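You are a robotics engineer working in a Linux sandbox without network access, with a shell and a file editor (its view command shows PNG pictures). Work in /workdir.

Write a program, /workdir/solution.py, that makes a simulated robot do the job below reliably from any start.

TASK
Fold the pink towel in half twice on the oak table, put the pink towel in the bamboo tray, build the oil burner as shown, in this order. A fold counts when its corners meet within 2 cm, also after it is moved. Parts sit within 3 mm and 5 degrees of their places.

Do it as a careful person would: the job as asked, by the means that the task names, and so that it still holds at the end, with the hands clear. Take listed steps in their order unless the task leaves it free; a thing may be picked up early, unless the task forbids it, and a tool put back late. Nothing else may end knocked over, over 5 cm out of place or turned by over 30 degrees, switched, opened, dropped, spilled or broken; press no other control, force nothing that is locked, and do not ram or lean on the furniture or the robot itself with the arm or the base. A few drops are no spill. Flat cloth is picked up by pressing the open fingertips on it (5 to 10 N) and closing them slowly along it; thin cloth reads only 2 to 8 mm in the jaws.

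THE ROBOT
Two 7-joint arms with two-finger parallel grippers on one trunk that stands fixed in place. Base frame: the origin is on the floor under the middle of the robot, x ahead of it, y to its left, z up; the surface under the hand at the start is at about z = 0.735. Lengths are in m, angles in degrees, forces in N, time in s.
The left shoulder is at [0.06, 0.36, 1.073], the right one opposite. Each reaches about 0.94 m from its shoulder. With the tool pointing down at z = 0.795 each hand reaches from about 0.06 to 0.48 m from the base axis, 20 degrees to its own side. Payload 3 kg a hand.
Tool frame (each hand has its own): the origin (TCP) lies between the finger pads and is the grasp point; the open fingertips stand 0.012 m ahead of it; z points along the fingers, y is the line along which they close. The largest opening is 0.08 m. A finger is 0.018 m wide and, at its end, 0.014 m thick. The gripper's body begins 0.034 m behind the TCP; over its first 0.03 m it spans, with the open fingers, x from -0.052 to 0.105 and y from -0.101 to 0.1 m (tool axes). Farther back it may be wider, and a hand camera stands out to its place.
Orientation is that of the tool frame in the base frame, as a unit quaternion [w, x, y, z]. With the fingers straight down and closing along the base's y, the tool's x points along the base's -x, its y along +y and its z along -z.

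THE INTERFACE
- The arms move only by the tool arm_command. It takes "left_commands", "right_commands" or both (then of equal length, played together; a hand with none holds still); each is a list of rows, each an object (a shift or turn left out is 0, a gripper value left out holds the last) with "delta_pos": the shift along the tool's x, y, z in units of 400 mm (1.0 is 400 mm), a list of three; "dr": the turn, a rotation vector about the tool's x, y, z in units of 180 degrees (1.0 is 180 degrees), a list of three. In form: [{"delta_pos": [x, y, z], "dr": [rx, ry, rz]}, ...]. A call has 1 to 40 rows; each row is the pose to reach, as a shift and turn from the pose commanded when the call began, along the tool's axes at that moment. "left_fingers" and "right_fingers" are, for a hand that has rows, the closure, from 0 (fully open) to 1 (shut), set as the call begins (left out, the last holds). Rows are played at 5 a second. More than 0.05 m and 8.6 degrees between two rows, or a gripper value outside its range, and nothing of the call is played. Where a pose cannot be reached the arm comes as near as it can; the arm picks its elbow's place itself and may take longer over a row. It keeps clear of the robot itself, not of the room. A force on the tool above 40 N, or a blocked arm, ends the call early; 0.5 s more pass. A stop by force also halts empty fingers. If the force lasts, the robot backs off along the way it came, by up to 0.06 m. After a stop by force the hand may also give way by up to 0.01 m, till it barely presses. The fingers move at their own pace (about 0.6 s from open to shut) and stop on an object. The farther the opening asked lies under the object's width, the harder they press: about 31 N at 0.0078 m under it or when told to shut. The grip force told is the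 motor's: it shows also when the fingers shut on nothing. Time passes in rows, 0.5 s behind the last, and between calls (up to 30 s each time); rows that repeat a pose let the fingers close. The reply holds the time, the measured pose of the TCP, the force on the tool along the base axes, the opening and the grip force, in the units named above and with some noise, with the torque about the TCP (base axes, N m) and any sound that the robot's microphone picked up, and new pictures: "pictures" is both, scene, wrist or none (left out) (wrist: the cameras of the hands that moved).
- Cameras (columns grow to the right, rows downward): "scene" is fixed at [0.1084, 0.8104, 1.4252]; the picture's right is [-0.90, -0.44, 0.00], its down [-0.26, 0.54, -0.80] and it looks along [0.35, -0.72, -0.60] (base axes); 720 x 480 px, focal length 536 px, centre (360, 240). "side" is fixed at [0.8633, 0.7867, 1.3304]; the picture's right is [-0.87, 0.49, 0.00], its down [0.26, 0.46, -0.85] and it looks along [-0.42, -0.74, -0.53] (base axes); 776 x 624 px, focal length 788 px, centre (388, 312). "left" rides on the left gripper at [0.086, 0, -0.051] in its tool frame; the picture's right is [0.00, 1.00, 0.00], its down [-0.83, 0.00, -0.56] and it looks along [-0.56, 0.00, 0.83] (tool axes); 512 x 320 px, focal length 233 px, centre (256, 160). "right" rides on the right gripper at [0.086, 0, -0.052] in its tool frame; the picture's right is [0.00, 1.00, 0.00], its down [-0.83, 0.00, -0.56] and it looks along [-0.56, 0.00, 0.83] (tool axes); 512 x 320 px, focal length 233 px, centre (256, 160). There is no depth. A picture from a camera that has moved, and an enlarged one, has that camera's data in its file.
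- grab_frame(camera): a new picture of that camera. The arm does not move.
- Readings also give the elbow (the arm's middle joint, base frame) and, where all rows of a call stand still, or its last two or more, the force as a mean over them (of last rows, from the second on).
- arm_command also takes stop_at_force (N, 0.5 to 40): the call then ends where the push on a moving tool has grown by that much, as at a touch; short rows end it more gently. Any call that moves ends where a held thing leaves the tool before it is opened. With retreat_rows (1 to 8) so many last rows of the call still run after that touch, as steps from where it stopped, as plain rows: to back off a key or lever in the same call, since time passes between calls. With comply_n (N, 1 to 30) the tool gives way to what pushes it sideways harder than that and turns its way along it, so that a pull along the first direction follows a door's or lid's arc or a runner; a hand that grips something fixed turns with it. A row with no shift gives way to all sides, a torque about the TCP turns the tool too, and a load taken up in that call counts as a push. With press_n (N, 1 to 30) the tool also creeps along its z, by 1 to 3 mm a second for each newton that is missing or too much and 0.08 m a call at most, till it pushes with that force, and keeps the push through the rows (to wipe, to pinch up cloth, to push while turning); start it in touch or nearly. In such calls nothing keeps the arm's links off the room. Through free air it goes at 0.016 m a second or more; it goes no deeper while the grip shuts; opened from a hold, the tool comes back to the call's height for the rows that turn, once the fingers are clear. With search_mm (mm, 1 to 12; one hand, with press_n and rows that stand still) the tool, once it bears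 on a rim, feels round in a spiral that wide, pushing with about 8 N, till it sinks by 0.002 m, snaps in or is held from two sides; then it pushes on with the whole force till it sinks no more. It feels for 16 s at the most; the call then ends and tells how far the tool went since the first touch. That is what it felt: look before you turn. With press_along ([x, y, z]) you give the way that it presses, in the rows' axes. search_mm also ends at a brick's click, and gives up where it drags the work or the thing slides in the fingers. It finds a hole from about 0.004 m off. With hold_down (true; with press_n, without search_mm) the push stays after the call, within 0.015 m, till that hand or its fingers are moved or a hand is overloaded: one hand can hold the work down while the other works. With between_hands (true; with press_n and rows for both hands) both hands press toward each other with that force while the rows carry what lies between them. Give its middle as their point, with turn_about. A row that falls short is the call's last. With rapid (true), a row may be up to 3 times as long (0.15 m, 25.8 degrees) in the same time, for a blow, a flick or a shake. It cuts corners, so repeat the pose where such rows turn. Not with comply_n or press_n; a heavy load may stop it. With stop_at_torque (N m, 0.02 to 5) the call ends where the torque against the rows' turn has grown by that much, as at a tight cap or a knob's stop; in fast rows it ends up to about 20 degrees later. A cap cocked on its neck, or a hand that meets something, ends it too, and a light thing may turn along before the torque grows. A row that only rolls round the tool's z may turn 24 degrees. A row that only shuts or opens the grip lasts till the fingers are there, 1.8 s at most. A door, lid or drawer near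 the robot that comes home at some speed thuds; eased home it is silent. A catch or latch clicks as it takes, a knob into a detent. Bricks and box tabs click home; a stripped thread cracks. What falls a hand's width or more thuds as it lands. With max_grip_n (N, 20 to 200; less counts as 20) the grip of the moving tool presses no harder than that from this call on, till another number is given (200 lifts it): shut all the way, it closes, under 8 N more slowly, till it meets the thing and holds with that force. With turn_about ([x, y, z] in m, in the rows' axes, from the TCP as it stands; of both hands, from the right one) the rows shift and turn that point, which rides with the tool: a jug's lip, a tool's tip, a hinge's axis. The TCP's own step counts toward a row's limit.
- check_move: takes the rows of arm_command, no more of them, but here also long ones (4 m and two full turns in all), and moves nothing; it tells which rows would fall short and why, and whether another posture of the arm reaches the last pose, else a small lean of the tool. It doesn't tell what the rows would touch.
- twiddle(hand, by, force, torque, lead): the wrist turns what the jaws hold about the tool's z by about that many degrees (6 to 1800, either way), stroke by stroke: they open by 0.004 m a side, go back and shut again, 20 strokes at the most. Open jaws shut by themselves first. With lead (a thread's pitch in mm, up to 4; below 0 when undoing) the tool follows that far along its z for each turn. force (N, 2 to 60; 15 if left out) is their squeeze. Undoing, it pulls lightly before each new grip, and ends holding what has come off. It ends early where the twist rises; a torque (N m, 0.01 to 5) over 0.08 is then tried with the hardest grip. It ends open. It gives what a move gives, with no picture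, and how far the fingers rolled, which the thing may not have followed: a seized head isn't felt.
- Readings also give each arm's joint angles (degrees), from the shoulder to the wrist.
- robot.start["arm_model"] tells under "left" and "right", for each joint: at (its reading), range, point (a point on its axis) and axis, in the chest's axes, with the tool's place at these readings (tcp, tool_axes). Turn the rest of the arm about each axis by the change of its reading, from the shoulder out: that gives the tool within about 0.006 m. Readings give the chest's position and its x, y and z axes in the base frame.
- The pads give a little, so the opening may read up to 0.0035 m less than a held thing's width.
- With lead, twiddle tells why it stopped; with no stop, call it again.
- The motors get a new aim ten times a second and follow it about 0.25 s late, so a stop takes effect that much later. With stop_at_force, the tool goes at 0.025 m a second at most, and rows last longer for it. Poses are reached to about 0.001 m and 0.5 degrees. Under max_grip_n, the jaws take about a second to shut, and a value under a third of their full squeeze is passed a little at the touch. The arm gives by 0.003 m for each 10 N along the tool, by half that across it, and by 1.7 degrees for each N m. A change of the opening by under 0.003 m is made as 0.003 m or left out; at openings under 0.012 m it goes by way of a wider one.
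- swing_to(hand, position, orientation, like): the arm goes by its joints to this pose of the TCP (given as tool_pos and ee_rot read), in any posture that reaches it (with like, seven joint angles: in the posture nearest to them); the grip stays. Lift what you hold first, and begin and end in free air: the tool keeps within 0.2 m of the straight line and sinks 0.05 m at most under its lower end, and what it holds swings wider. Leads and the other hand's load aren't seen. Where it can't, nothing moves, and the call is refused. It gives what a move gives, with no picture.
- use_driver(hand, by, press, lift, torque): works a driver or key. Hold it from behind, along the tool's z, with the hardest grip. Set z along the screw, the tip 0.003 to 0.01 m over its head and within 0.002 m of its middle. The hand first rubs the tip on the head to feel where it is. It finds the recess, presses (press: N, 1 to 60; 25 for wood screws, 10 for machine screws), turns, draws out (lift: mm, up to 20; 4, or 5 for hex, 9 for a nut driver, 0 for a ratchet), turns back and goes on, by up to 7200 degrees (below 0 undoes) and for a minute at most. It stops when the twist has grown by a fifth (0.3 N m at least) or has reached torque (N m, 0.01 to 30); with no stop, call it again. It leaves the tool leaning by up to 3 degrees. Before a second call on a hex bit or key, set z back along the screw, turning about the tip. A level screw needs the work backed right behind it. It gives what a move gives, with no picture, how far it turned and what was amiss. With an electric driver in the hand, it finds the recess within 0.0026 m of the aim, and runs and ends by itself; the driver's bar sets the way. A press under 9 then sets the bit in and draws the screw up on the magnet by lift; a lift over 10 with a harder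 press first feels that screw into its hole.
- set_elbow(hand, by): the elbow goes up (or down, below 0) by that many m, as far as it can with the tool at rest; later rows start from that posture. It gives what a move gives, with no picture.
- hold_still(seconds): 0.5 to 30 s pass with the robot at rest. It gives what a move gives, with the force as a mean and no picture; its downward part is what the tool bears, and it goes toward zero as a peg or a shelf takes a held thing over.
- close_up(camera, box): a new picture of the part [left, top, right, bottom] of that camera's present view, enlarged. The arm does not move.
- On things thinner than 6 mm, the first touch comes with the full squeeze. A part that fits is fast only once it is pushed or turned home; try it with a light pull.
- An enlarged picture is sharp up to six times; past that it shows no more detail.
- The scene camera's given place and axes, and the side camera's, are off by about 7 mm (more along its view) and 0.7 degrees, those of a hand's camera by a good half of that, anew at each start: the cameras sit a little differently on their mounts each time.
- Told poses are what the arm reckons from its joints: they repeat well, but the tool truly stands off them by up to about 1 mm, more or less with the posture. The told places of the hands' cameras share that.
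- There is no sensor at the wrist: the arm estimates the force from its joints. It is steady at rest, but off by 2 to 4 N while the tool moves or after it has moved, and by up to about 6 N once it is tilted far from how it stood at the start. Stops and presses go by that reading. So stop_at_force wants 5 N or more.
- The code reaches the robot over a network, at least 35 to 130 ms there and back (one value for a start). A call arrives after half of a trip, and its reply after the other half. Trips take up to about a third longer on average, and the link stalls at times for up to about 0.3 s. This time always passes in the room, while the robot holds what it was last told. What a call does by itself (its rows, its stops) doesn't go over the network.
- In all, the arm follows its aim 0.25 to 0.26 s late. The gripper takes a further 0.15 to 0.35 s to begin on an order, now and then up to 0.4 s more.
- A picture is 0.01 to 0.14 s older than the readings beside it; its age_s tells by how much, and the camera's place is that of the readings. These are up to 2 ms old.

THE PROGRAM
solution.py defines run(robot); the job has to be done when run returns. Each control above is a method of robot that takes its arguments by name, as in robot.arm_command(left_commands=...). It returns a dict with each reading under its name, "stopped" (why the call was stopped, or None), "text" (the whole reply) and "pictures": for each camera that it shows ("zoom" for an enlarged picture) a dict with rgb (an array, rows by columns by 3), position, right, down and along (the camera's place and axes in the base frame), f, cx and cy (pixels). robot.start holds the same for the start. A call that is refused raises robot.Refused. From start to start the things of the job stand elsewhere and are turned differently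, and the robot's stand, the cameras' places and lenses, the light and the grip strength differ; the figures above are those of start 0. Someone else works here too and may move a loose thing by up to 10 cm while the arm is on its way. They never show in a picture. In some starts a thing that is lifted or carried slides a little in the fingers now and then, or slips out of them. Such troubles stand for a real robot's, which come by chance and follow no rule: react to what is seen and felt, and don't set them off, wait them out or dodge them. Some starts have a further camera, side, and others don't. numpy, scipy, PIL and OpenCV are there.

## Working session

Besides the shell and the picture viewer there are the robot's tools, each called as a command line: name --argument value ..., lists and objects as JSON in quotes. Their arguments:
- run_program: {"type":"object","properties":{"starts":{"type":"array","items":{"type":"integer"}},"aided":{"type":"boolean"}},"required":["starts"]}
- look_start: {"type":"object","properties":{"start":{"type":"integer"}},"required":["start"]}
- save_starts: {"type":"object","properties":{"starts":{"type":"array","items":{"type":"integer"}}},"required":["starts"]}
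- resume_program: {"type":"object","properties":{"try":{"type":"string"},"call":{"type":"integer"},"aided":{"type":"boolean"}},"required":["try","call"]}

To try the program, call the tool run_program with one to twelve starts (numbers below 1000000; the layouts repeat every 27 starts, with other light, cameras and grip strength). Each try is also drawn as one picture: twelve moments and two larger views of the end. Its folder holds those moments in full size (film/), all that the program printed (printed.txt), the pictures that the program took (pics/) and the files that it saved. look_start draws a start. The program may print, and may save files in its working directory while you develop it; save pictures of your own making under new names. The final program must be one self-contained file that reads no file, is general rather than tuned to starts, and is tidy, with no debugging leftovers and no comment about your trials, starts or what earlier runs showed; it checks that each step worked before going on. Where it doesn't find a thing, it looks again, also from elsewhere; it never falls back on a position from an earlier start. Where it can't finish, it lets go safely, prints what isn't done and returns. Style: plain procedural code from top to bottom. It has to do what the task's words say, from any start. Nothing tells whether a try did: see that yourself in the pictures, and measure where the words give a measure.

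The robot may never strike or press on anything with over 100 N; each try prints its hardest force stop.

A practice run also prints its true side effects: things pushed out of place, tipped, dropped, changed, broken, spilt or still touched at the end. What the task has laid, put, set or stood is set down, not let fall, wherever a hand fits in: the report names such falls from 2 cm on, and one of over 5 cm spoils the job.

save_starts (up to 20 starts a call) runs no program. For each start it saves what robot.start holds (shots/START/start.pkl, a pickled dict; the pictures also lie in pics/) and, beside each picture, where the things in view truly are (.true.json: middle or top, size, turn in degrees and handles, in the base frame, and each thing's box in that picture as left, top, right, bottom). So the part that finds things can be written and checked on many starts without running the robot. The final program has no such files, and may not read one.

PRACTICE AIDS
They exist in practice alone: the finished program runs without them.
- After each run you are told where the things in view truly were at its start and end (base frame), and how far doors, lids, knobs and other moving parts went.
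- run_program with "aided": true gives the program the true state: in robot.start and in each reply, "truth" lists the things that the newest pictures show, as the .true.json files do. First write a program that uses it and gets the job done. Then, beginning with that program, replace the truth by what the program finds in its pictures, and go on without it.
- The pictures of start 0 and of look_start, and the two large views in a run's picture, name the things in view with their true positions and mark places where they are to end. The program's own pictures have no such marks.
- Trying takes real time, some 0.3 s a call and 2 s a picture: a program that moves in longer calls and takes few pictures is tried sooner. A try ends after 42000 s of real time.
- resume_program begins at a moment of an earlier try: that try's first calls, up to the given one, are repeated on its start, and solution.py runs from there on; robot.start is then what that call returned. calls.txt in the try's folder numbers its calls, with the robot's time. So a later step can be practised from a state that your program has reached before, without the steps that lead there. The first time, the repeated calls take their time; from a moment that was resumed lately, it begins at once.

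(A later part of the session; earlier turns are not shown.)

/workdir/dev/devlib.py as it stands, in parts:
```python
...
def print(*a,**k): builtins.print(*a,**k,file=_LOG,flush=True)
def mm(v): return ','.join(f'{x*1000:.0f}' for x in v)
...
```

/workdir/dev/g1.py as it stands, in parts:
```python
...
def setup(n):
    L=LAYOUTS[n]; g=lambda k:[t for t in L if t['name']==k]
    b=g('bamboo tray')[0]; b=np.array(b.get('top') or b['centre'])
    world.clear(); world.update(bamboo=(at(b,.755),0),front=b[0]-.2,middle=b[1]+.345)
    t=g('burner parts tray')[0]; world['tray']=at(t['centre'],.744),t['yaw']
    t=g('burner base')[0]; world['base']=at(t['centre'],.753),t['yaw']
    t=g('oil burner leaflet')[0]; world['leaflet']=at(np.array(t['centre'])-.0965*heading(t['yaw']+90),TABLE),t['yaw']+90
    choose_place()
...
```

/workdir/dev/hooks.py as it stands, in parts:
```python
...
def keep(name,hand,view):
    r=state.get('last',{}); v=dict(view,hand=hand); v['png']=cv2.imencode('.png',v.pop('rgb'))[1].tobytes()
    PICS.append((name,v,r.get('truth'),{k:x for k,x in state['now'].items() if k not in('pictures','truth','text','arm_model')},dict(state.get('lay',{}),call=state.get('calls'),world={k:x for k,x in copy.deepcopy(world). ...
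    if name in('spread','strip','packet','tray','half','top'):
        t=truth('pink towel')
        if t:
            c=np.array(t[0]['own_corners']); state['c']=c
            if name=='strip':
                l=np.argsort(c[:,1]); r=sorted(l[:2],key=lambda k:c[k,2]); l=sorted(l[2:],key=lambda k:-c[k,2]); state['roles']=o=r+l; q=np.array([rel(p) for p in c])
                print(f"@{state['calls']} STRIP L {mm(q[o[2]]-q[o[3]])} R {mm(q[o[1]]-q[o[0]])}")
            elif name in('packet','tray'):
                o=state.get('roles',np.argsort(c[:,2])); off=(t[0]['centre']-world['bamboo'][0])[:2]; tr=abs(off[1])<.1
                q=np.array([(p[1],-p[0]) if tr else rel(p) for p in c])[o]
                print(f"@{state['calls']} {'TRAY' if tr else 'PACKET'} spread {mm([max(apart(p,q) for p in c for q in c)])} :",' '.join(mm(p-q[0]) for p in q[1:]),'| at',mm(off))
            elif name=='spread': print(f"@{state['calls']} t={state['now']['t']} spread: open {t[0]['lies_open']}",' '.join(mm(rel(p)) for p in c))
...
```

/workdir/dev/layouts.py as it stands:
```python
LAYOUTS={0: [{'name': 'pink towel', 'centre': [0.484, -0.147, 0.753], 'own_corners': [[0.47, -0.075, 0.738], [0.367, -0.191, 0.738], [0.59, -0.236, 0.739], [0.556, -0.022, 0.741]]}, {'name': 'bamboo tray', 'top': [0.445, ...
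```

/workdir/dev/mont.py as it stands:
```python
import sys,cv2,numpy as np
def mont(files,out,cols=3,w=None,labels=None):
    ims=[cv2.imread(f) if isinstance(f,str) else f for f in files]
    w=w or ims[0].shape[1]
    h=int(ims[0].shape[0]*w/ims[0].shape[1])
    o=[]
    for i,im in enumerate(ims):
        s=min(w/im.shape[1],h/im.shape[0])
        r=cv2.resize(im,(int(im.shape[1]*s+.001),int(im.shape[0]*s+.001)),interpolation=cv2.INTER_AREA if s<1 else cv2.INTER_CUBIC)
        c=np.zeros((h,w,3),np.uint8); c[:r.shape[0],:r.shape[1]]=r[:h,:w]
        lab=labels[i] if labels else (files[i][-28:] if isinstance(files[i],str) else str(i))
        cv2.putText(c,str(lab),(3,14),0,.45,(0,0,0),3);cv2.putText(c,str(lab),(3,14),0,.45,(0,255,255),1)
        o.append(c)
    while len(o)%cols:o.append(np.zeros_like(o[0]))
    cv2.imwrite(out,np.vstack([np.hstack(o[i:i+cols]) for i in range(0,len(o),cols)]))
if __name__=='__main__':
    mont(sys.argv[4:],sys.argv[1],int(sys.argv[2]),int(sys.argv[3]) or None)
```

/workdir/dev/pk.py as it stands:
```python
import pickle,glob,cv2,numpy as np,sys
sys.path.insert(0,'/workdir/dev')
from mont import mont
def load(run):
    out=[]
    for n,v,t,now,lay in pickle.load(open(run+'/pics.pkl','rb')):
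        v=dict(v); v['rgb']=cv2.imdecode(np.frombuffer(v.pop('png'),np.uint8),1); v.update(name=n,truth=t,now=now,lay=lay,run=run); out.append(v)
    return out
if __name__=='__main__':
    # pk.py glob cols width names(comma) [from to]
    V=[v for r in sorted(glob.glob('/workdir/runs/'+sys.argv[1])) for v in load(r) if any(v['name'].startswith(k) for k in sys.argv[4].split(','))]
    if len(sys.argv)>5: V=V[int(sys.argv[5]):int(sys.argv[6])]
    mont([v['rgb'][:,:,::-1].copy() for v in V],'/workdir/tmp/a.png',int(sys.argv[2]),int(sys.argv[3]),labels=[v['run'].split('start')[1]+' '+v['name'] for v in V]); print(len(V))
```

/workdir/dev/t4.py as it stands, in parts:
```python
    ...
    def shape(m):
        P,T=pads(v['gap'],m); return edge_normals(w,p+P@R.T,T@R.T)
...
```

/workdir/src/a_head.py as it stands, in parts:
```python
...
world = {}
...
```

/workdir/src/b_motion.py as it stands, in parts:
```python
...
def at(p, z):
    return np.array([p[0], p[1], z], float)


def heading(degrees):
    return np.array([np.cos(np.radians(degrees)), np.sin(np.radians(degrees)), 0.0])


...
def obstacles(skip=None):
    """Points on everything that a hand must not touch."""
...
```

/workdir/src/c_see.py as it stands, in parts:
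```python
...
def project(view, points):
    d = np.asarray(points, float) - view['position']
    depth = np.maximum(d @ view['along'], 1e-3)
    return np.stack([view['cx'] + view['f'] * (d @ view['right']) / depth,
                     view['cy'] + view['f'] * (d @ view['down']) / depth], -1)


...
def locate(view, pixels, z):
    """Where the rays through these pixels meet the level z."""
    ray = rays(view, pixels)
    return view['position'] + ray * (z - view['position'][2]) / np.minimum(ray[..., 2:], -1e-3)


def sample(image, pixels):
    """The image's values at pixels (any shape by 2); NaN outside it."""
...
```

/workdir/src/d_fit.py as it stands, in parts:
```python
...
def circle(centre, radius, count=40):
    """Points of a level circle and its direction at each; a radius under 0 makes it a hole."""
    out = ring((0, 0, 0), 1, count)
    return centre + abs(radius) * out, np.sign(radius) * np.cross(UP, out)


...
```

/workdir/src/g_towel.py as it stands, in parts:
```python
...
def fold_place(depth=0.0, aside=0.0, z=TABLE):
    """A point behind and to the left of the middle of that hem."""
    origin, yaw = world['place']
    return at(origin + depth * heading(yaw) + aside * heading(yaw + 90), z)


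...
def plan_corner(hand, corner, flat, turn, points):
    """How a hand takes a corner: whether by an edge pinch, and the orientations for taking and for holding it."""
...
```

```bash
cd /workdir; grep -h "hem .* -P$" runs/057_start1[24]/log.txt | head -12; echo; grep -A3 "@148 t=\|@450 t=" runs/057_start20/log.txt | cut -c1-230; grep -A3 "@153 t=" runs/057_start12/log.txt | cut -c1-230; echo; sed -n '/@163 STRIP/,/@234 PACKET/p' runs/057_start7/log.txt | cut -c1-200; cat > dev/g3.py <<'EOF'
exec(open('/workdir/dev/off.py').read())
exec(open('/workdir/src/g_towel.py').read())
ims=[];lab=[]
for r,calls in(('057_start14',(151,231)),('057_start12',(292,153)),('057_start20',(148,450))):
    for v in load('/workdir/runs/'+r):
        if v['name']=='spread' and v['lay']['call'] in calls:
            world.update(v['lay']['world']); im=v['rgb'][:,:,::-1].copy()
            for p in obstacles():
                if p[2]<0.8: cv2.circle(im,tuple(project(v,p).astype(int).tolist()),1,(255,0,0),-1)
            cv2.circle(im,tuple(project(v,fold_place(0,.197)).astype(int).tolist()),3,(0,255,0),-1)
            ims.append(im); lab.append(r[-2:]+' '+str(v['lay']['call']))
mont(ims,'/workdir/tmp/a.png',3,512,labels=lab)
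EOF
python3 dev/g3.py
```

```text
  hem 2.82 10,202 6,-196 len 398 q 0.85 0.99 -P
  hem 1.83 270,-191 289,218 len 409 q 0.77 1.00 -P
  hem 2.04 128,203 0,-174 len 398 q 0.77 0.98 -P
  hem 2.28 24,214 16,-189 len 404 q 0.57 0.82 -P
  hem 2.60 65,231 17,-170 len 404 q 0.86 0.87 -P
  hem 3.01 10,197 37,-202 len 400 q 0.94 0.94 -P
  hem 2.99 12,192 45,-206 len 400 q 0.88 0.97 -P
  hem 2.63 11,209 11,-190 len 399 q 0.54 0.98 -P
  hem 1.74 265,-183 254,206 len 389 q 0.58 0.86 -P
  hem 2.56 21,216 0,-185 len 402 q 0.56 0.87 -P
  hem 2.77 10,197 40,-202 len 400 q 0.94 0.71 -P
  hem 2.78 17,182 46,-211 len 395 q 0.74 0.95 -P

@148 t=339.6 spread: open 0.82 215,198 208,-179 32,-199 14,198
  hem 3.02 14,198 28,-203 len 402 q 0.96 0.99 PP
  l shift -0,1 (0.4)    l [23, 27, 10, 142, -47, 10, -11] @159 edge gap 5.5 z 750
  r shift 2,9 (1.0) @169 edge gap 6.1 z 751
--
@450 t=1036.3 spread: open 0.89 -5,182 33,-208 259,-188 220,204
  hem 2.83 -4,184 30,-210 len 396 q 0.88 0.90 PP
  l shift -0,-1 (0.8) @461 edge gap 4.3 z 751
  r shift -1,9 (0.3) @470 edge gap 3.4 z 754
@153 t=306.7 spread: open 0.85 207,181 253,-189 23,-204 10,192
  hem 2.88 10,195 26,-204 len 400 q 1.00 0.96 PP
  l shift -1,-4 (0.9) @164 edge gap 4.5 z 750
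  r shift -5,5 (0.9) @174 edge gap 6.7 z 752

@163 STRIP L 0,11 R 1,6
  box 414,156 fill 0.94
  spot D 72 room 14  r shift -1,3 (0.3) @172 edge gap 7.8 z 753
@177 STRIP L 11,-5 R 1,6
  box 417,156 fill 0.94
  spot D 50 room -4  r shift -1,-1 (1.8) @186 edge gap 8.5 z 752
@191 STRIP L 14,-7 R 1,5
  box 418,156 fill 0.94
  spot D 87 room -6  r shift -1,-1 (0.6) @200 edge gap 6.3 z 754
@205 STRIP L 18,-4 R 1,5
  box 421,157 fill 0.94
  spot D 85 room -6  r shift -0,-2 (0.6) @214 edge gap 4.4 z 754
@218 STRIP L 21,-1 R 1,5
  box 415,158 fill 0.93
  spot D 100 room -9  r shift -0,-3 (6.0) @227 edge gap 5.9 z 757
  top 14,3 rim gap 52
@234 PACKET spread 243 : 3,5 32,-6 168,175 | at -21,276
```

View /workdir/tmp/a.png

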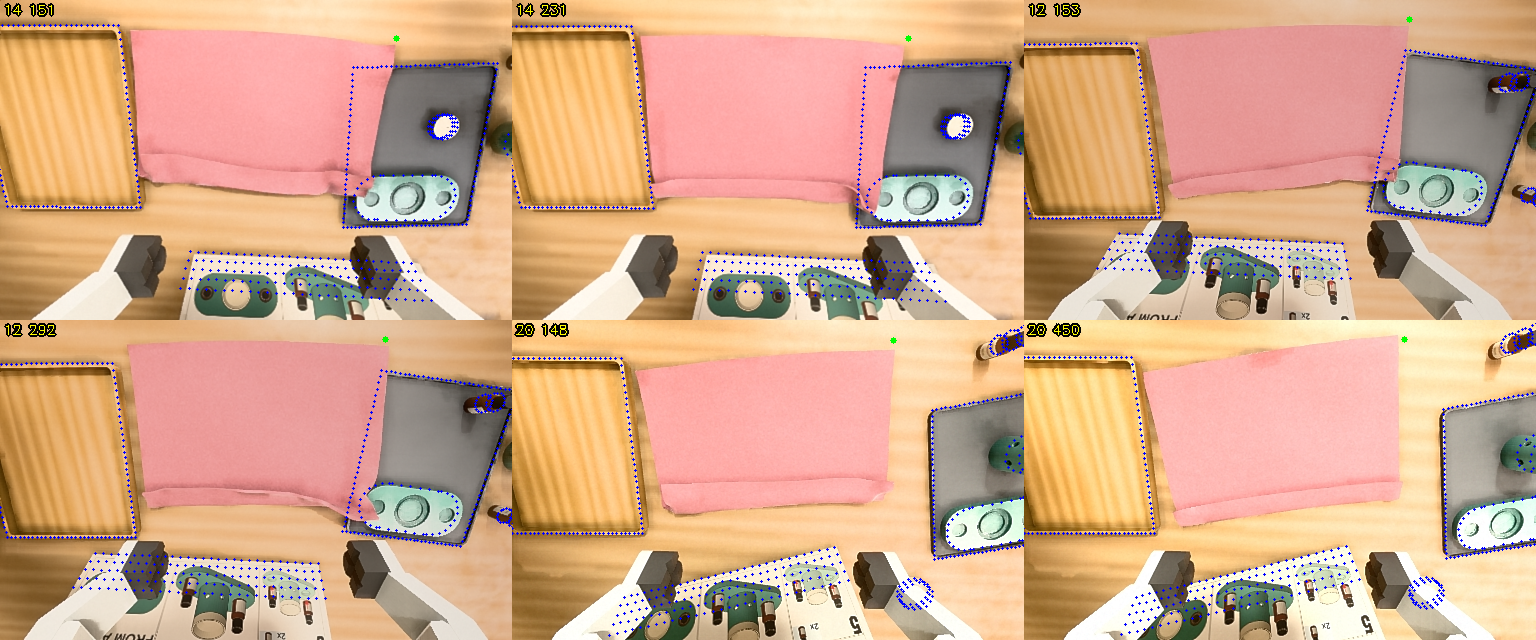

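```bash
cd /workdir && ls runs/057_start7 | head; sed -n 164,177p runs/057_start7/calls.txt | tr '\n' ';'; echo; sed -n 160,176p runs/057_start20/calls.txt | tr '\n' ';'; echo; grep -A6 "@148 t=" runs/057_start20/log.txt | tail -3| cut -c1-230;  grep -A6 "@450 t=" runs/057_start20/log.txt | tail -3| cut -c1-230; python3 - <<'EOF'
import sys; sys.path.insert(0,'/workdir/dev')
from pk import load
from mont import mont
import numpy as np
I=[];L=[]
for r,a,b in(('057_start7',160,180),('057_start20',150,182)):
  for v in load('/workdir/runs/'+r):
    c=v['lay']['call']
    if a<=c<=b: I.append(v['rgb'][:,:,::-1].copy()); L.append(f"{r[-2:]} {c} {v['name']}"); print(c,v['name'],[(h[0],np.round(v['now'][h+'_tool_pos'],3).tolist(),v['now'][h+'_finger_gap']) for h in('left','right')])
mont(I,'/workdir/tmp/a.png',3,512,labels=L)
EOF
```

```text
calls.txt
film
film.png
log.txt
pics
pics.pkl
printed.txt
solution.py
164 340.0 s arm_command;165 340.1 s grab_frame;166 341.2 s arm_command;167 344.0 s arm_command;168 345.2 s arm_command;169 346.2 s arm_command;170 347.3 s arm_command;171 348.3 s arm_command;172 353.9 s arm_command;173 355.4 s arm_command;174 356.8 s arm_command;175 358.2 s arm_command;176 360.6 s arm_command;177 360.7 s grab_frame;
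160 362.7 s set_elbow;161 365.4 s arm_command;162 365.6 s grab_frame;163 366.4 s arm_command;164 369.1 s arm_command;165 370.3 s arm_command;166 371.4 s arm_command;167 372.9 s arm_command;168 374.5 s arm_command;169 380.2 s arm_command;170 383.0 s arm_command;171 384.1 s arm_command;172 385.5 s arm_command;173 387.4 s arm_command;174 389.0 s set_elbow;175 392.9 s arm_command;176 398.1 s arm_command;
  @178 one r 84,-126 dir 126 true 5
  r shift 0,2 (0.6) @185 bite gap 6.1 z 753
  @189 taut 479 gaps 4.9,4.9
  @478 one l 129,50 dir -50 true 1
  l shift -0,-0 (0.6) @485 bite gap 7.2 z 752
  @488 taut 478 gaps 4.9,3.2
163 strip [('l', [0.521, 0.459, 1.1], 0.0326), ('r', [0.47, -0.008, 0.955], 0.0799)]
165 hover [('l', [0.521, 0.458, 1.1], 0.0326), ('r', [0.43, 0.189, 0.81], 0.044)]
177 strip [('l', [0.522, 0.459, 1.1], 0.0326), ('r', [0.47, -0.009, 0.955], 0.0799)]
179 hover [('l', [0.522, 0.459, 1.1], 0.0326), ('r', [0.41, 0.212, 0.81], 0.044)]
152 hover [('l', [0.4, 0.068, 0.81], 0.0404), ('r', [0.519, -0.46, 1.1], 0.08)]
162 hover [('l', [0.414, 0.069, 0.75], 0.0055), ('r', [0.428, -0.291, 0.81], 0.04)]
178 tip [('l', [0.469, 0.134, 0.86], 0.0049), ('r', [0.546, -0.236, 0.955], 0.08)]
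180 hover [('l', [0.469, 0.134, 0.86], 0.0049), ('r', [0.459, -0.219, 0.811], 0.054)]
```

View /workdir/tmp/a.png

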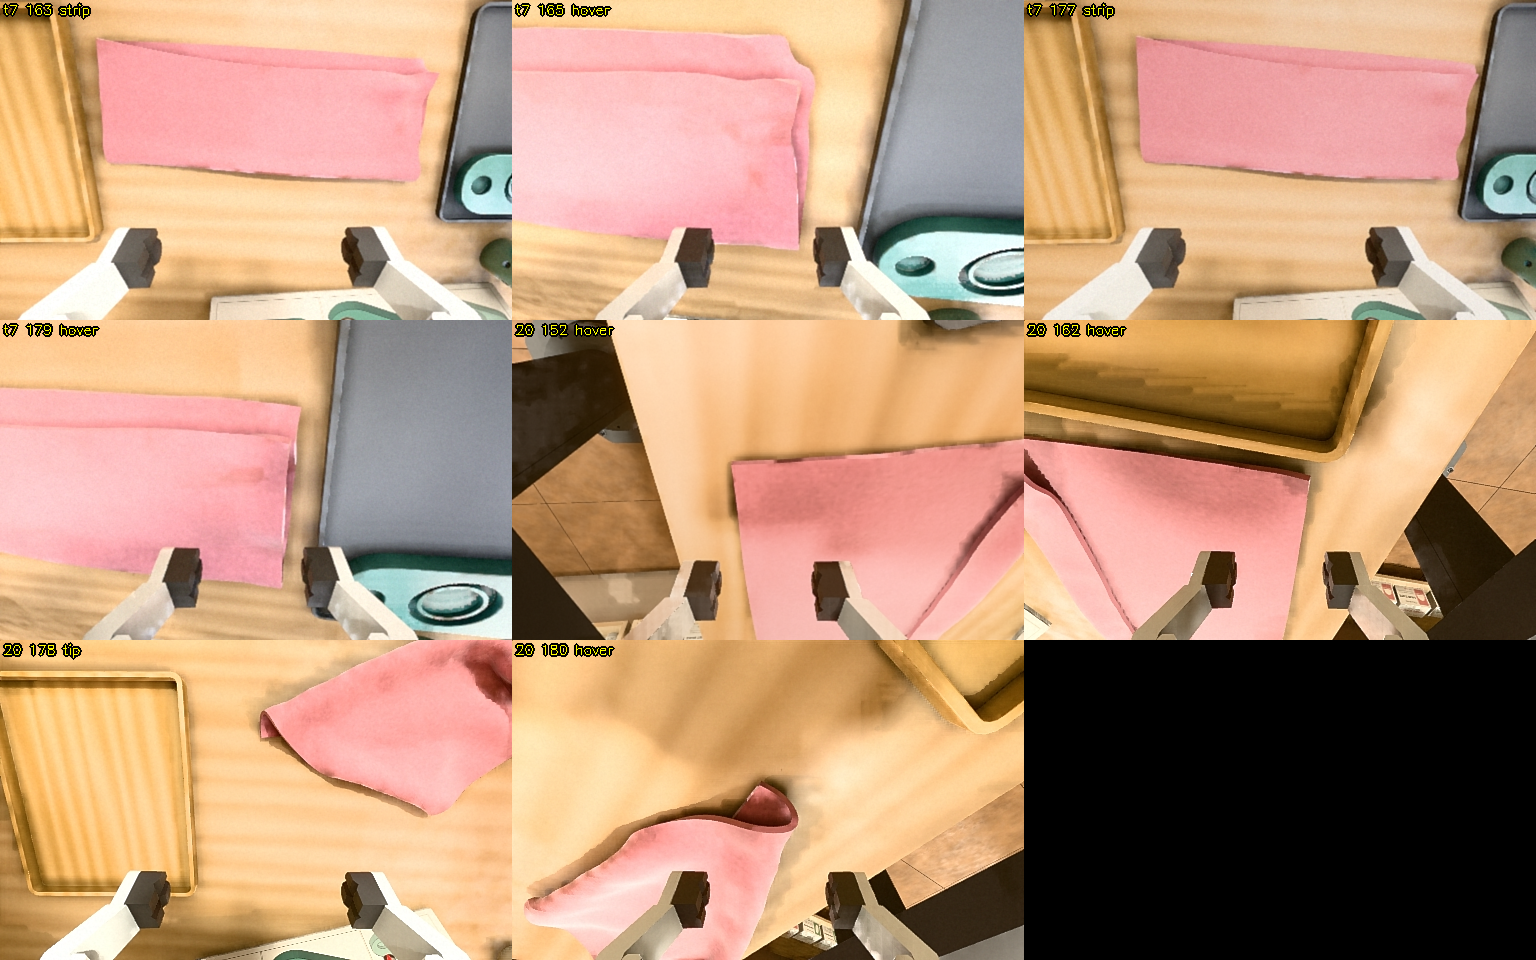

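```bash
cd /workdir && cat > dev/st.py <<'EOF'
# st.py GLOB... : fold statistics
import sys,glob,re,numpy as np
N=r'(-?\d+)'
rows=[]
for g in sys.argv[1:]:
  for r in sorted(glob.glob('/workdir/runs/'+g)):
    try: L=open(r+'/log.txt').read().split('\n')
    except: continue
    gaps=[];h=None;taut=None
    for l in L:
        if m:=re.search(r'edge gap (\S+)',l): gaps.append(float(m[1]))
        if m:=re.search(r'taut (\d+) gaps (\S+),(\S+)',l): taut=[float(x) for x in m.groups()]
        if m:=re.search(rf"half \['{N},{N} err {N},{N}', '{N},{N} err {N},{N}'",l): h=[int(x) for x in m.groups()]
        if (m:=re.search(rf'STRIP L {N},{N} R {N},{N}',l)) and h and taut:
            s=[int(x) for x in m.groups()]; rows.append(h+s+taut)
            print(r.split('/')[-1].replace('_start','/').ljust(7),f'T{taut[0]:.0f} L land {h[0]:3} err {h[2]:2} gap {taut[1]} -> {s[0]:3},{s[1]:3} | R land {h[4]:3} err {h[6]:2} gap {taut[2]} -> {s[2]:3},{s[3]:3}'); h=None
R=np.array(rows); land=np.r_[R[:,0],R[:,4]]; x=np.r_[R[:,8],R[:,10]]; gp=np.r_[R[:,13],R[:,14]]; ok=abs(x)<30
print('x mean',x[ok].mean().round(1),'sd',x[ok].std().round(1),'corr land',np.corrcoef(land[ok],x[ok])[0,1].round(2),'gap',np.corrcoef(gp[ok],x[ok])[0,1].round(2),np.polyfit(land[ok],x[ok],1).round(2))
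EOF
python3 dev/st.py '04*' '05*'; cat dev/g1.py | head -30
```

```text
054/0   T353 L land -11 err -1 gap 3.8 ->  10,-12 | R land -11 err -2 gap 5.3 ->  -1, 12
054/1   T353 L land  10 err -5 gap 4.7 ->   4, -4 | R land  18 err -6 gap 4.4 ->   1, 11
054/9   T354 L land   4 err -5 gap 6.9 ->   1, -5 | R land -21 err -3 gap 2.7 ->   6, 14
055/1   T354 L land -19 err -6 gap 2.9 ->   0,-13 | R land -19 err -3 gap 4.4 ->   5,  3
055/12  T353 L land  15 err -3 gap 4.3 ->  -4,-22 | R land  -1 err -4 gap 4.2 ->  -2, -2
055/9   T353 L land   8 err -2 gap 4.4 -> -13,-14 | R land  15 err -6 gap 3.8 ->   6, -3
055/9   T353 L land   8 err -4 gap 4.2 ->   3,-15 | R land  23 err -22 gap 4.2 -> -19,  1
057/12  T371 L land  17 err -3 gap 4.2 ->   5,-18 | R land -21 err -3 gap 2.9 ->  11, -3
057/20  T366 L land   4 err -4 gap 4.2 ->   4,-10 | R land  25 err -4 gap 4.0 ->   2,  4
057/7   T382 L land  45 err  1 gap 4.4 ->   0, 11 | R land  -7 err  0 gap 3.7 ->   1,  6
057/7   T369 L land   6 err -4 gap 4.4 ->  -5, -6 | R land  18 err -2 gap 4.4 ->   3,  7
057/7   T375 L land  -6 err -12 gap 4.1 -> -11, -4 | R land  -7 err -1 gap 3.0 ->   5,  0
057/7   T365 L land  -5 err -14 gap 4.4 ->  14,  4 | R land  16 err  0 gap 5.6 ->   8,  6
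x mean 1.3 sd 7.2 corr land -0.28 gap -0.13 [-0.13  1.82]
exec(open('/workdir/dev/off.py').read())
exec(open('/workdir/src/g_towel.py').read())
def setup(n):
    L=LAYOUTS[n]; g=lambda k:[t for t in L if t['name']==k]
    b=g('bamboo tray')[0]; b=np.array(b.get('top') or b['centre'])
    world.clear(); world.update(bamboo=(at(b,.755),0),front=b[0]-.2,middle=b[1]+.345)
    t=g('burner parts tray')[0]; world['tray']=at(t['centre'],.744),t['yaw']
    t=g('burner base')[0]; world['base']=at(t['centre'],.753),t['yaw']
    t=g('oil burner leaflet')[0]; world['leaflet']=at(np.array(t['centre'])-.0965*heading(t['yaw']+90),TABLE),t['yaw']+90
    choose_place()
def rel(p): o,y=world['place']; return np.stack([(np.array(p)-o)@heading(y),(np.array(p)-o)@heading(y+90)],-1)
if __name__=='__main__':
  for n in sorted(LAYOUTS):
    try: setup(n)
    except IndexError: print(n,'incomplete'); continue
    c=rel(rectangle(*world['tray'],.27,.22)); k=np.argmin(c[:,0]+c[:,1])
    pin=fold_place(0.015,0.185)
    s=[]
    for h,a in(('left',-.11),('right',.03)):
        p=fold_place(0.1,a,1.22); R=down(-90*SIDE[h])
        for R2 in (R,leaned(R,shoulder(h)-p,25)): sp,b=arm_shape(h,p,R2); s.append(f'{sp:.2f}/{b:.0f}')
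    print(n,'place',mm(world['place'][0][:2]),f"{world['place'][1]:.0f}",'tray corner',mm(c[k]),f"yaw {(world['tray'][1]-world['place'][1])%180-90:.0f}",'pinch in',mm([inside(pin,*world['tray'],.27,.22)]),'leaf',mm([rel(leaflet_points())[:,0].min()]),*s)
```

```bash
cd /workdir && cat > dev/g4.py <<'EOF'
# g4.py name glob... : top-down crops with the true corners
exec(open('/workdir/dev/off.py').read())
exec(open('/workdir/src/g_towel.py').read())
import sys
name=sys.argv[1]; ims=[];lab=[]
for g in sys.argv[2:]:
  for r in sorted(glob.glob('/workdir/runs/'+g)):
    for v in load(r):
        if v['name']!=('packet' if name=='tray' else name): continue
        t=[x for x in v['truth'] or [] if x['name']=='pink towel']
        if not t: continue
        world.update(v['lay']['world']); c=np.array(t[0]['centre']); tr=abs(c[1]-world['bamboo'][0][1])<.1
        if name!='strip' and tr!=(name=='tray'): continue
        W,H=(0.46,0.21) if name=='strip' else (0.27,0.22); yaw=world['place'][1]+(90 if tr else 0); z=.742 if name=='strip' else .757
        a,b=np.meshgrid(np.arange(W/2,-W/2,-.0008),np.arange(H/2,-H/2,-.0008)); G=at(c,z)+a[...,None]*heading(yaw+90)+b[...,None]*heading(yaw)
        im=np.nan_to_num(sample(v['rgb'].astype(np.float32),project(v,G))).astype(np.uint8)[:,:,::-1].copy()
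        for k,p in enumerate(sorted(t[0]['own_corners'],key=lambda p:p[2])):
            q=locate(v,project(v,p),z)-c; cv2.circle(im,(int((W/2-q@heading(yaw+90))/.0008),int((H/2-q@heading(yaw))/.0008)),2,[(0,0,0),(255,0,0),(0,160,0),(255,255,255)][k],-1)
        ims.append(im); lab.append(r.split('/')[-1].replace('_start','/')+f" @{v['lay']['call']}")
n=3 if name=='strip' else 5
print(len(ims)); mont(ims[:20],'/workdir/tmp/a.png',n,ims[0].shape[1],labels=lab)
EOF
python3 dev/g4.py packet '04*' '05*'
```

```text
28
```

View /workdir/tmp/a.png

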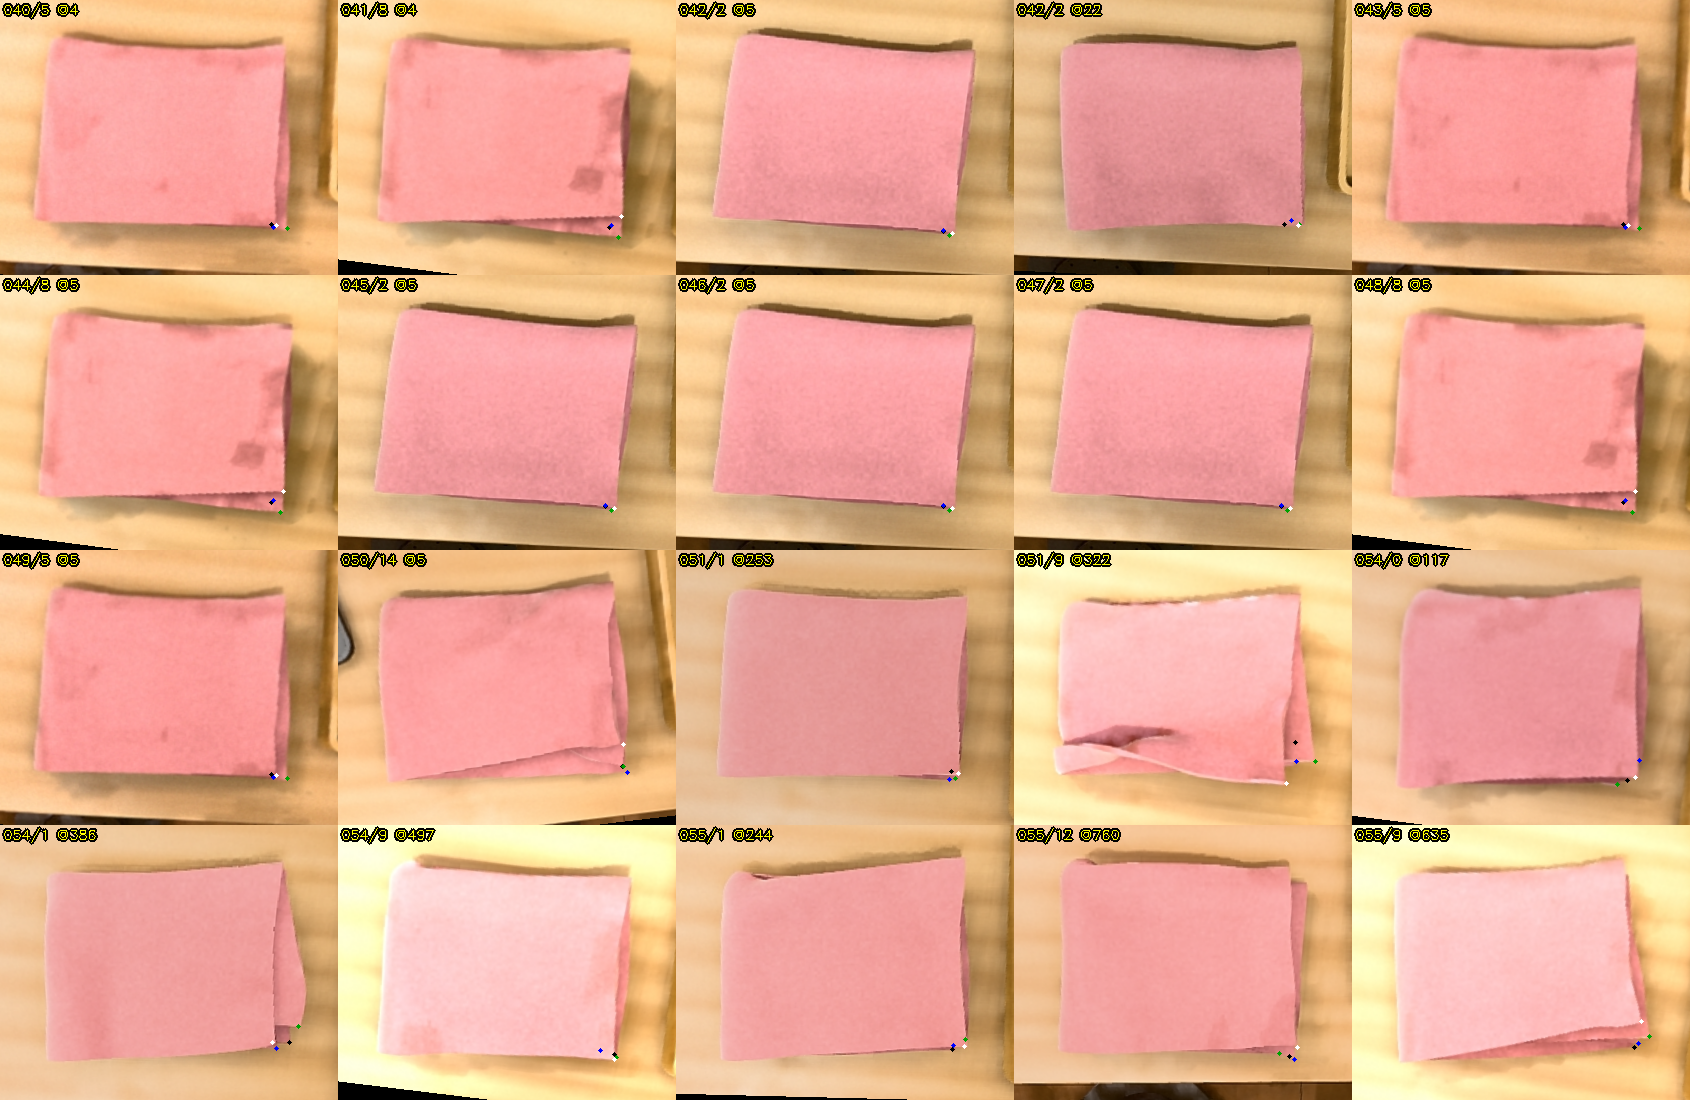

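```bash
cd /workdir && cat > dev/g5.py <<'EOF'
src=open('/workdir/dev/g1.py').read().split("if __name__")[0]; exec(src)
for n in sorted(LAYOUTS):
    setup(n); P=obstacles(); out=[]
    for aside in(0.187,0.197,0.207,0.217):
        ok=[d for d in np.arange(-0.04,0.1,0.005) if (lambda p:p and p[1])(plan_corner('left',(fold_place(d,aside,.738),heading(world['place'][1]-90),heading(world['place'][1])),True,world['place'][1],P))]
        out.append(f'{ok[0]*1000:.0f}..{ok[-1]*1000:.0f}' if ok else '-')
    ok=[d for d in np.arange(-0.04,0.1,0.005) if (lambda p:p and p[1])(plan_corner('right',(fold_place(d,-0.2,.738),heading(world['place'][1]+90),heading(world['place'][1])),True,world['place'][1],P))]
    print(n,'edge',mm([world['place'][0][0]-world['front']]),f"yaw {world['place'][1]:.0f}",*out,'R',f'{ok[0]*1000:.0f}..{ok[-1]*1000:.0f}' if ok else '-',end=' | ' if n%2==0 else '\n')
EOF
python3 dev/g5.py
```

```text
0 edge 119 yaw 7 -40..100 -40..100 -40..100 -40..100 R -35..100 | 1 edge 95 yaw 2 -40..100 -40..100 -35..100 -25..100 R -35..100
2 edge 33 yaw 3 -35..100 -35..100 -35..100 -35..100 R -35..100 | Traceback (most recent call last):
  File "/workdir/dev/g5.py", line 3, in <module>
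    setup(n); P=obstacles(); out=[]
    ~~~~~^^^
  File "<string>", line 9, in setup
IndexError: list index out of range
```

```bash
cd /workdir && sed -i 's/    setup(n); P=obstacles(); out=\[\]/    try: setup(n)\n    except IndexError: print(n,"?",end=" | "); continue\n    P=obstacles(); out=[]/' dev/g5.py && python3 dev/g5.py | sed 's/\.\.100/+/g'
```

```text
0 edge 119 yaw 7 -40+ -40+ -40+ -40+ R -35+ | 1 edge 95 yaw 2 -40+ -40+ -35+ -25+ R -35+
2 edge 33 yaw 3 -35+ -35+ -35+ -35+ R -35+ | 3 ? | 4 edge 25 yaw 0 -35+ -35+ -35..95 -35..65 R -35+ | 5 edge 33 yaw 3 -35..30 -35..30 -35..35 -35..35 R -35+
6 edge 33 yaw 3 -35..95 -35..90 -35..85 -35..85 R -35+ | 7 edge 95 yaw 2 -40+ -40+ -35+ -25+ R -35+
8 edge 54 yaw 7 -40+ -40+ -40+ -40+ R -35+ | 9 edge 69 yaw 7 -40..50 -40..55 -40..55 -40..55 R -35+
10 edge 25 yaw 0 -35+ -35+ -35+ -35+ R -35+ | 11 edge 69 yaw 7 -40+ -40+ -40+ -40+ R -35+
12 edge 25 yaw 0 -35..15 -35+ -35..15 -35..15 R -35+ | 13 ? | 14 edge 46 yaw -7 -40..15 -35..15 -35+ -30+ R -35+ | 15 edge 25 yaw 0 -35+ -35+ -35+ -35..90 R -35+
16 edge 33 yaw 3 -35+ -35+ -35+ -35+ R -35+ | 17 edge 33 yaw 3 -35+ -35+ -35+ -35+ R -35+
18 edge 104 yaw 7 -40+ -40+ -40..55 -40..-15 R -35+ | 19 edge 54 yaw 7 -40+ -40+ -40+ -40+ R -35+
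20 edge 33 yaw 3 -35+ -35+ -35+ -35+ R -35+ | 21 edge 69 yaw 7 -40+ -40+ -40+ -40+ R -35+
22 ? | 23 edge 33 yaw 3 -35+ -35+ -35+ -35+ R -35+
24 edge 119 yaw 7 -40+ -40+ -40+ -40+ R -35+ | 25 edge 95 yaw 2 -40+ -40+ -35+ -25+ R -35+
26 edge 25 yaw 0 -35+ -35+ -35+ -35..95 R -35+ | 
```

```bash
cd /workdir && head -12 runs/057_start12/log.txt | cut -c1-330; sed -n 22,34p runs/057_start12/calls.txt | tr '\n' ';'; echo; grep -H "left the tool" runs/0[2-5]*/log.txt | sed 's/.log.txt:.*\[@/ @/; s/runs.//; s/the held thing left the tool//' | cut -c1-80 | tr '\n' ';'; python3 dev/pk.py 057_start12 4 400 pre,at,parts 4 16
```

```text
survey [0.83 0.94 0.84] layout 12 table 1,2 bamboo 3,3 leaflet 4,4
@18 parts [0.97 0.99 0.73 0.78 0.85 0.6  0.55]
@21 chimney l yaws -40,-40 pitch -0   [@29 stopped in row 4 (left hand): the held thing left the tool]
@39 parts [0.96 0.98 0.77 0.82 0.85 0.59 0.55]
@39 chimney l yaws -40,-40 pitch -0 dz 0.0 @50 bottle l yaws -40,-40 pitch -0 dz 0.1 @61 bottle l yaws -40,-40 pitch -0 dz -0.1 @75 t=126.2 spread: open 0.35 214,31 106,-78 325,-133 291,92
@77 t=127.6 spread: open 0.35 214,31 106,-78 325,-133 291,92
  hem 2.04 306,-171 293,95 len 266 q 0.54 0.74 B-
  @77 one l 293,95 dir -112 true 4
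  l shift -2,-3 (0.3) @85 bite gap 3.8 z 751
  @91 one r 136,-131 dir 88 true 6
  r shift 1,2 (1.0) @98 bite gap 3.8 z 748
  @101 taut 480 gaps 3.0,3.8
22 39.6 s arm_command;23 42.1 s arm_command;24 42.1 s grab_frame;25 43.0 s arm_command;26 45.2 s arm_command;27 45.2 s grab_frame;28 46.8 s arm_command;29 48.6 s arm_command;30 49.8 s arm_command;31 51.0 s arm_command;32 54.2 s arm_command;33 54.2 s grab_frame;34 55.7 s arm_command;
027_start14 @144 stopped in row 2 (right hand): ];028_start14 @62 stopped in row 4 (left hand): ];028_start14 @79 stopped in row 5 (left hand): ];030_start8 @67 stopped in row 3 (left hand): ];032_start2 @13 stopped in row 2 (right hand): ];051_start1 @195 stopped in row 3 (left hand): ];051_start14 @62 stopped in row 6 (left hand): ];054_start9 @116 stopped in row 2 (right hand): ];057_start12 @29 stopped in row 4 (left hand): ];057_start14 @454 stopped in row 12 (left hand): ];057_start14 @607 stopped in row 9 (right hand): ];12
```

View /workdir/tmp/a.png

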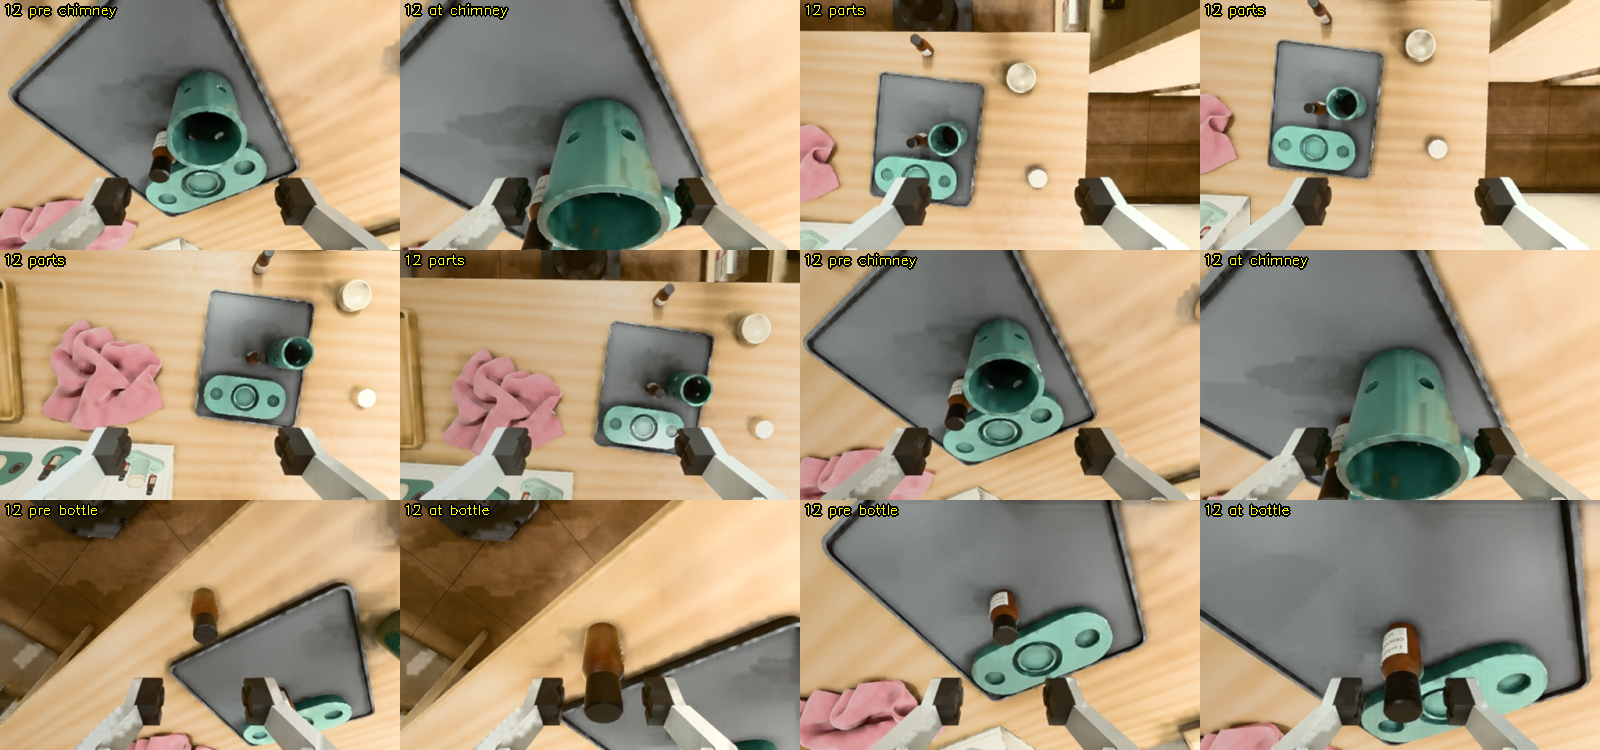

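```bash
cd /workdir && cat > dev/g6.py <<'EOF'
# g6.py GLOB : when do things other than the towel move
import sys,glob; sys.path.insert(0,'/workdir/dev')
from pk import load
import numpy as np
for r in sorted(glob.glob('/workdir/runs/'+sys.argv[1])):
    last={};out=[];on=False
    for v in load(r):
        on=on or v['name']=='spread'
        if v['name']=='parts': on=False; last={}
        if not on: continue
        for t in v['truth'] or []:
            if not any(k in t['name'] for k in('oil','burner','tealight','bamboo')) or 'centre' not in t: continue
            c=np.array(t['centre']); K=last.setdefault(t['name'],[])
            k=min(K,key=lambda k:np.linalg.norm(k[0]-c),default=None)
            if k is None or (len(K)<2 and 'bottle' in t['name'] and np.linalg.norm(k[0]-c)>.07): K.append([c,v['lay']['call']]); continue
            if np.linalg.norm(k[0]-c)>.004: out.append(f"{t['name'].split()[-2][:6]}{t['name'].split()[-1][:4]} {np.linalg.norm(k[0]-c)*1000:.0f}mm @{k[1]}-{v['lay']['call']}"+(' TILT' if t.get('tilt',0)>30 and 'leaf' not in t['name'] else '')); k[0]=c
            k[1]=v['lay']['call']
    print(r.split('/')[-1],'; '.join(out))
EOF
python3 dev/g6.py '05[57]*'
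```

```text
055_start1 
055_start12 burnerbase 8mm @746-756; oilbott 17mm @746-756; partstray 9mm @746-756
055_start14 
055_start9 
057_start12 burnerbase 10mm @470-480; oilbott 111mm @470-480 TILT; partstray 10mm @470-480; oilbott 69mm @480-484 TILT; bambootray 5mm @570-581
057_start14 
057_start20 
057_start7 partstray 4mm @193-205; burnerbase 8mm @207-218; oildish 8mm @207-218; partstray 7mm @207-218; burnerbase 24mm @220-230; oildish 24mm @220-230; partstray 27mm @220-230; burnerbase 8mm @463-473; oildish 10mm @463-473; partstray 9mm @463-473; bambootray 4mm @908-919; burnerbase 10mm @982-992; oildish 9mm @982-992; partstray 10mm @982-992; burnerbase 12mm @1047-1057; partstray 9mm @1047-1057
```

```bash
cd /workdir && grep -h "spot D" runs/05[57]_start{12,9,7}/log.txt | cut -c1-90; python3 - <<'EOF'
import sys; sys.path.insert(0,'/workdir/dev')
from pk import load
from mont import mont
import numpy as np
I=[];L=[]
for r,a,b in(('057_start12',466,484),('055_start12',744,760)):
  for v in load('/workdir/runs/'+r):
    c=v['lay']['call']
    if a<=c<=b: I.append(v['rgb'][:,:,::-1].copy()); L.append(f"{r[-2:]} {c} {v['name']}"); print(c,[ (t['name'][-6:],t['centre'][:2]) for t in v['truth'] if 'oil bottle' in t['name'] or 'parts tray' in t['name']],np.round(v['tool'][0],3))
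mont(I,'/workdir/tmp/a.png',4,420,labels=L)
EOF
```

```text
  spot D 48 room -13  r shift -2,-6 (1.0) @753 edge gap 6.7 z 758
  spot D 51 room -18  r shift -0,-8 (1.8) @477 edge gap 8.3 z 754
  spot D 54 room 14  r shift 1,-3 (1.0) @628 edge gap 8.0 z 753
  spot D 50 room 14  r shift -0,-3 (1.2) @922 edge gap 7.1 z 754
  spot D 72 room 14  r shift -1,3 (0.3) @172 edge gap 7.8 z 753
  spot D 50 room -4  r shift -1,-1 (1.8) @186 edge gap 8.5 z 752
  spot D 87 room -6  r shift -1,-1 (0.6) @200 edge gap 6.3 z 754
  spot D 85 room -6  r shift -0,-2 (0.6) @214 edge gap 4.4 z 754
  spot D 100 room -9  r shift -0,-3 (6.0) @227 edge gap 5.9 z 757
  spot D 71 room 14  r shift 1,-0 (0.4) @470 edge gap 10.0 z 754
  spot D 58 room 12  r shift -0,-8 (0.5) @797 edge gap 8.5 z 754
  spot D 70 room 14  r shift 0,-6 (0.5) @1054 edge gap 8.9 z 754
468 [('bottle', [0.517, 0.282]), ('bottle', [0.696, 0.361]), ('s tray', [0.613, 0.225])] [ 0.55  -0.057  0.956]
470 [('bottle', [0.517, 0.282]), ('bottle', [0.696, 0.361]), ('s tray', [0.613, 0.225])] [0.486 0.148 0.81 ]
480 [('bottle', [0.427, 0.345]), ('bottle', [0.696, 0.361]), ('s tray', [0.603, 0.227])] [ 0.468 -0.04   0.916]
484 [('bottle', [0.402, 0.409]), ('bottle', [0.696, 0.361]), ('s tray', [0.603, 0.227])] [ 0.531 -0.126  0.936]
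744 [('bottle', [0.516, 0.282]), ('bottle', [0.696, 0.361]), ('s tray', [0.613, 0.225])] [ 0.551 -0.057  0.956]
746 [('bottle', [0.516, 0.282]), ('bottle', [0.696, 0.361]), ('s tray', [0.613, 0.225])] [0.48  0.134 0.81 ]
756 [('bottle', [0.507, 0.267]), ('bottle', [0.696, 0.361]), ('s tray', [0.608, 0.218])] [ 0.476 -0.035  0.915]
760 [('bottle', [0.507, 0.267]), ('bottle', [0.696, 0.361]), ('s tray', [0.608, 0.218])] [ 0.531 -0.128  0.936]
```

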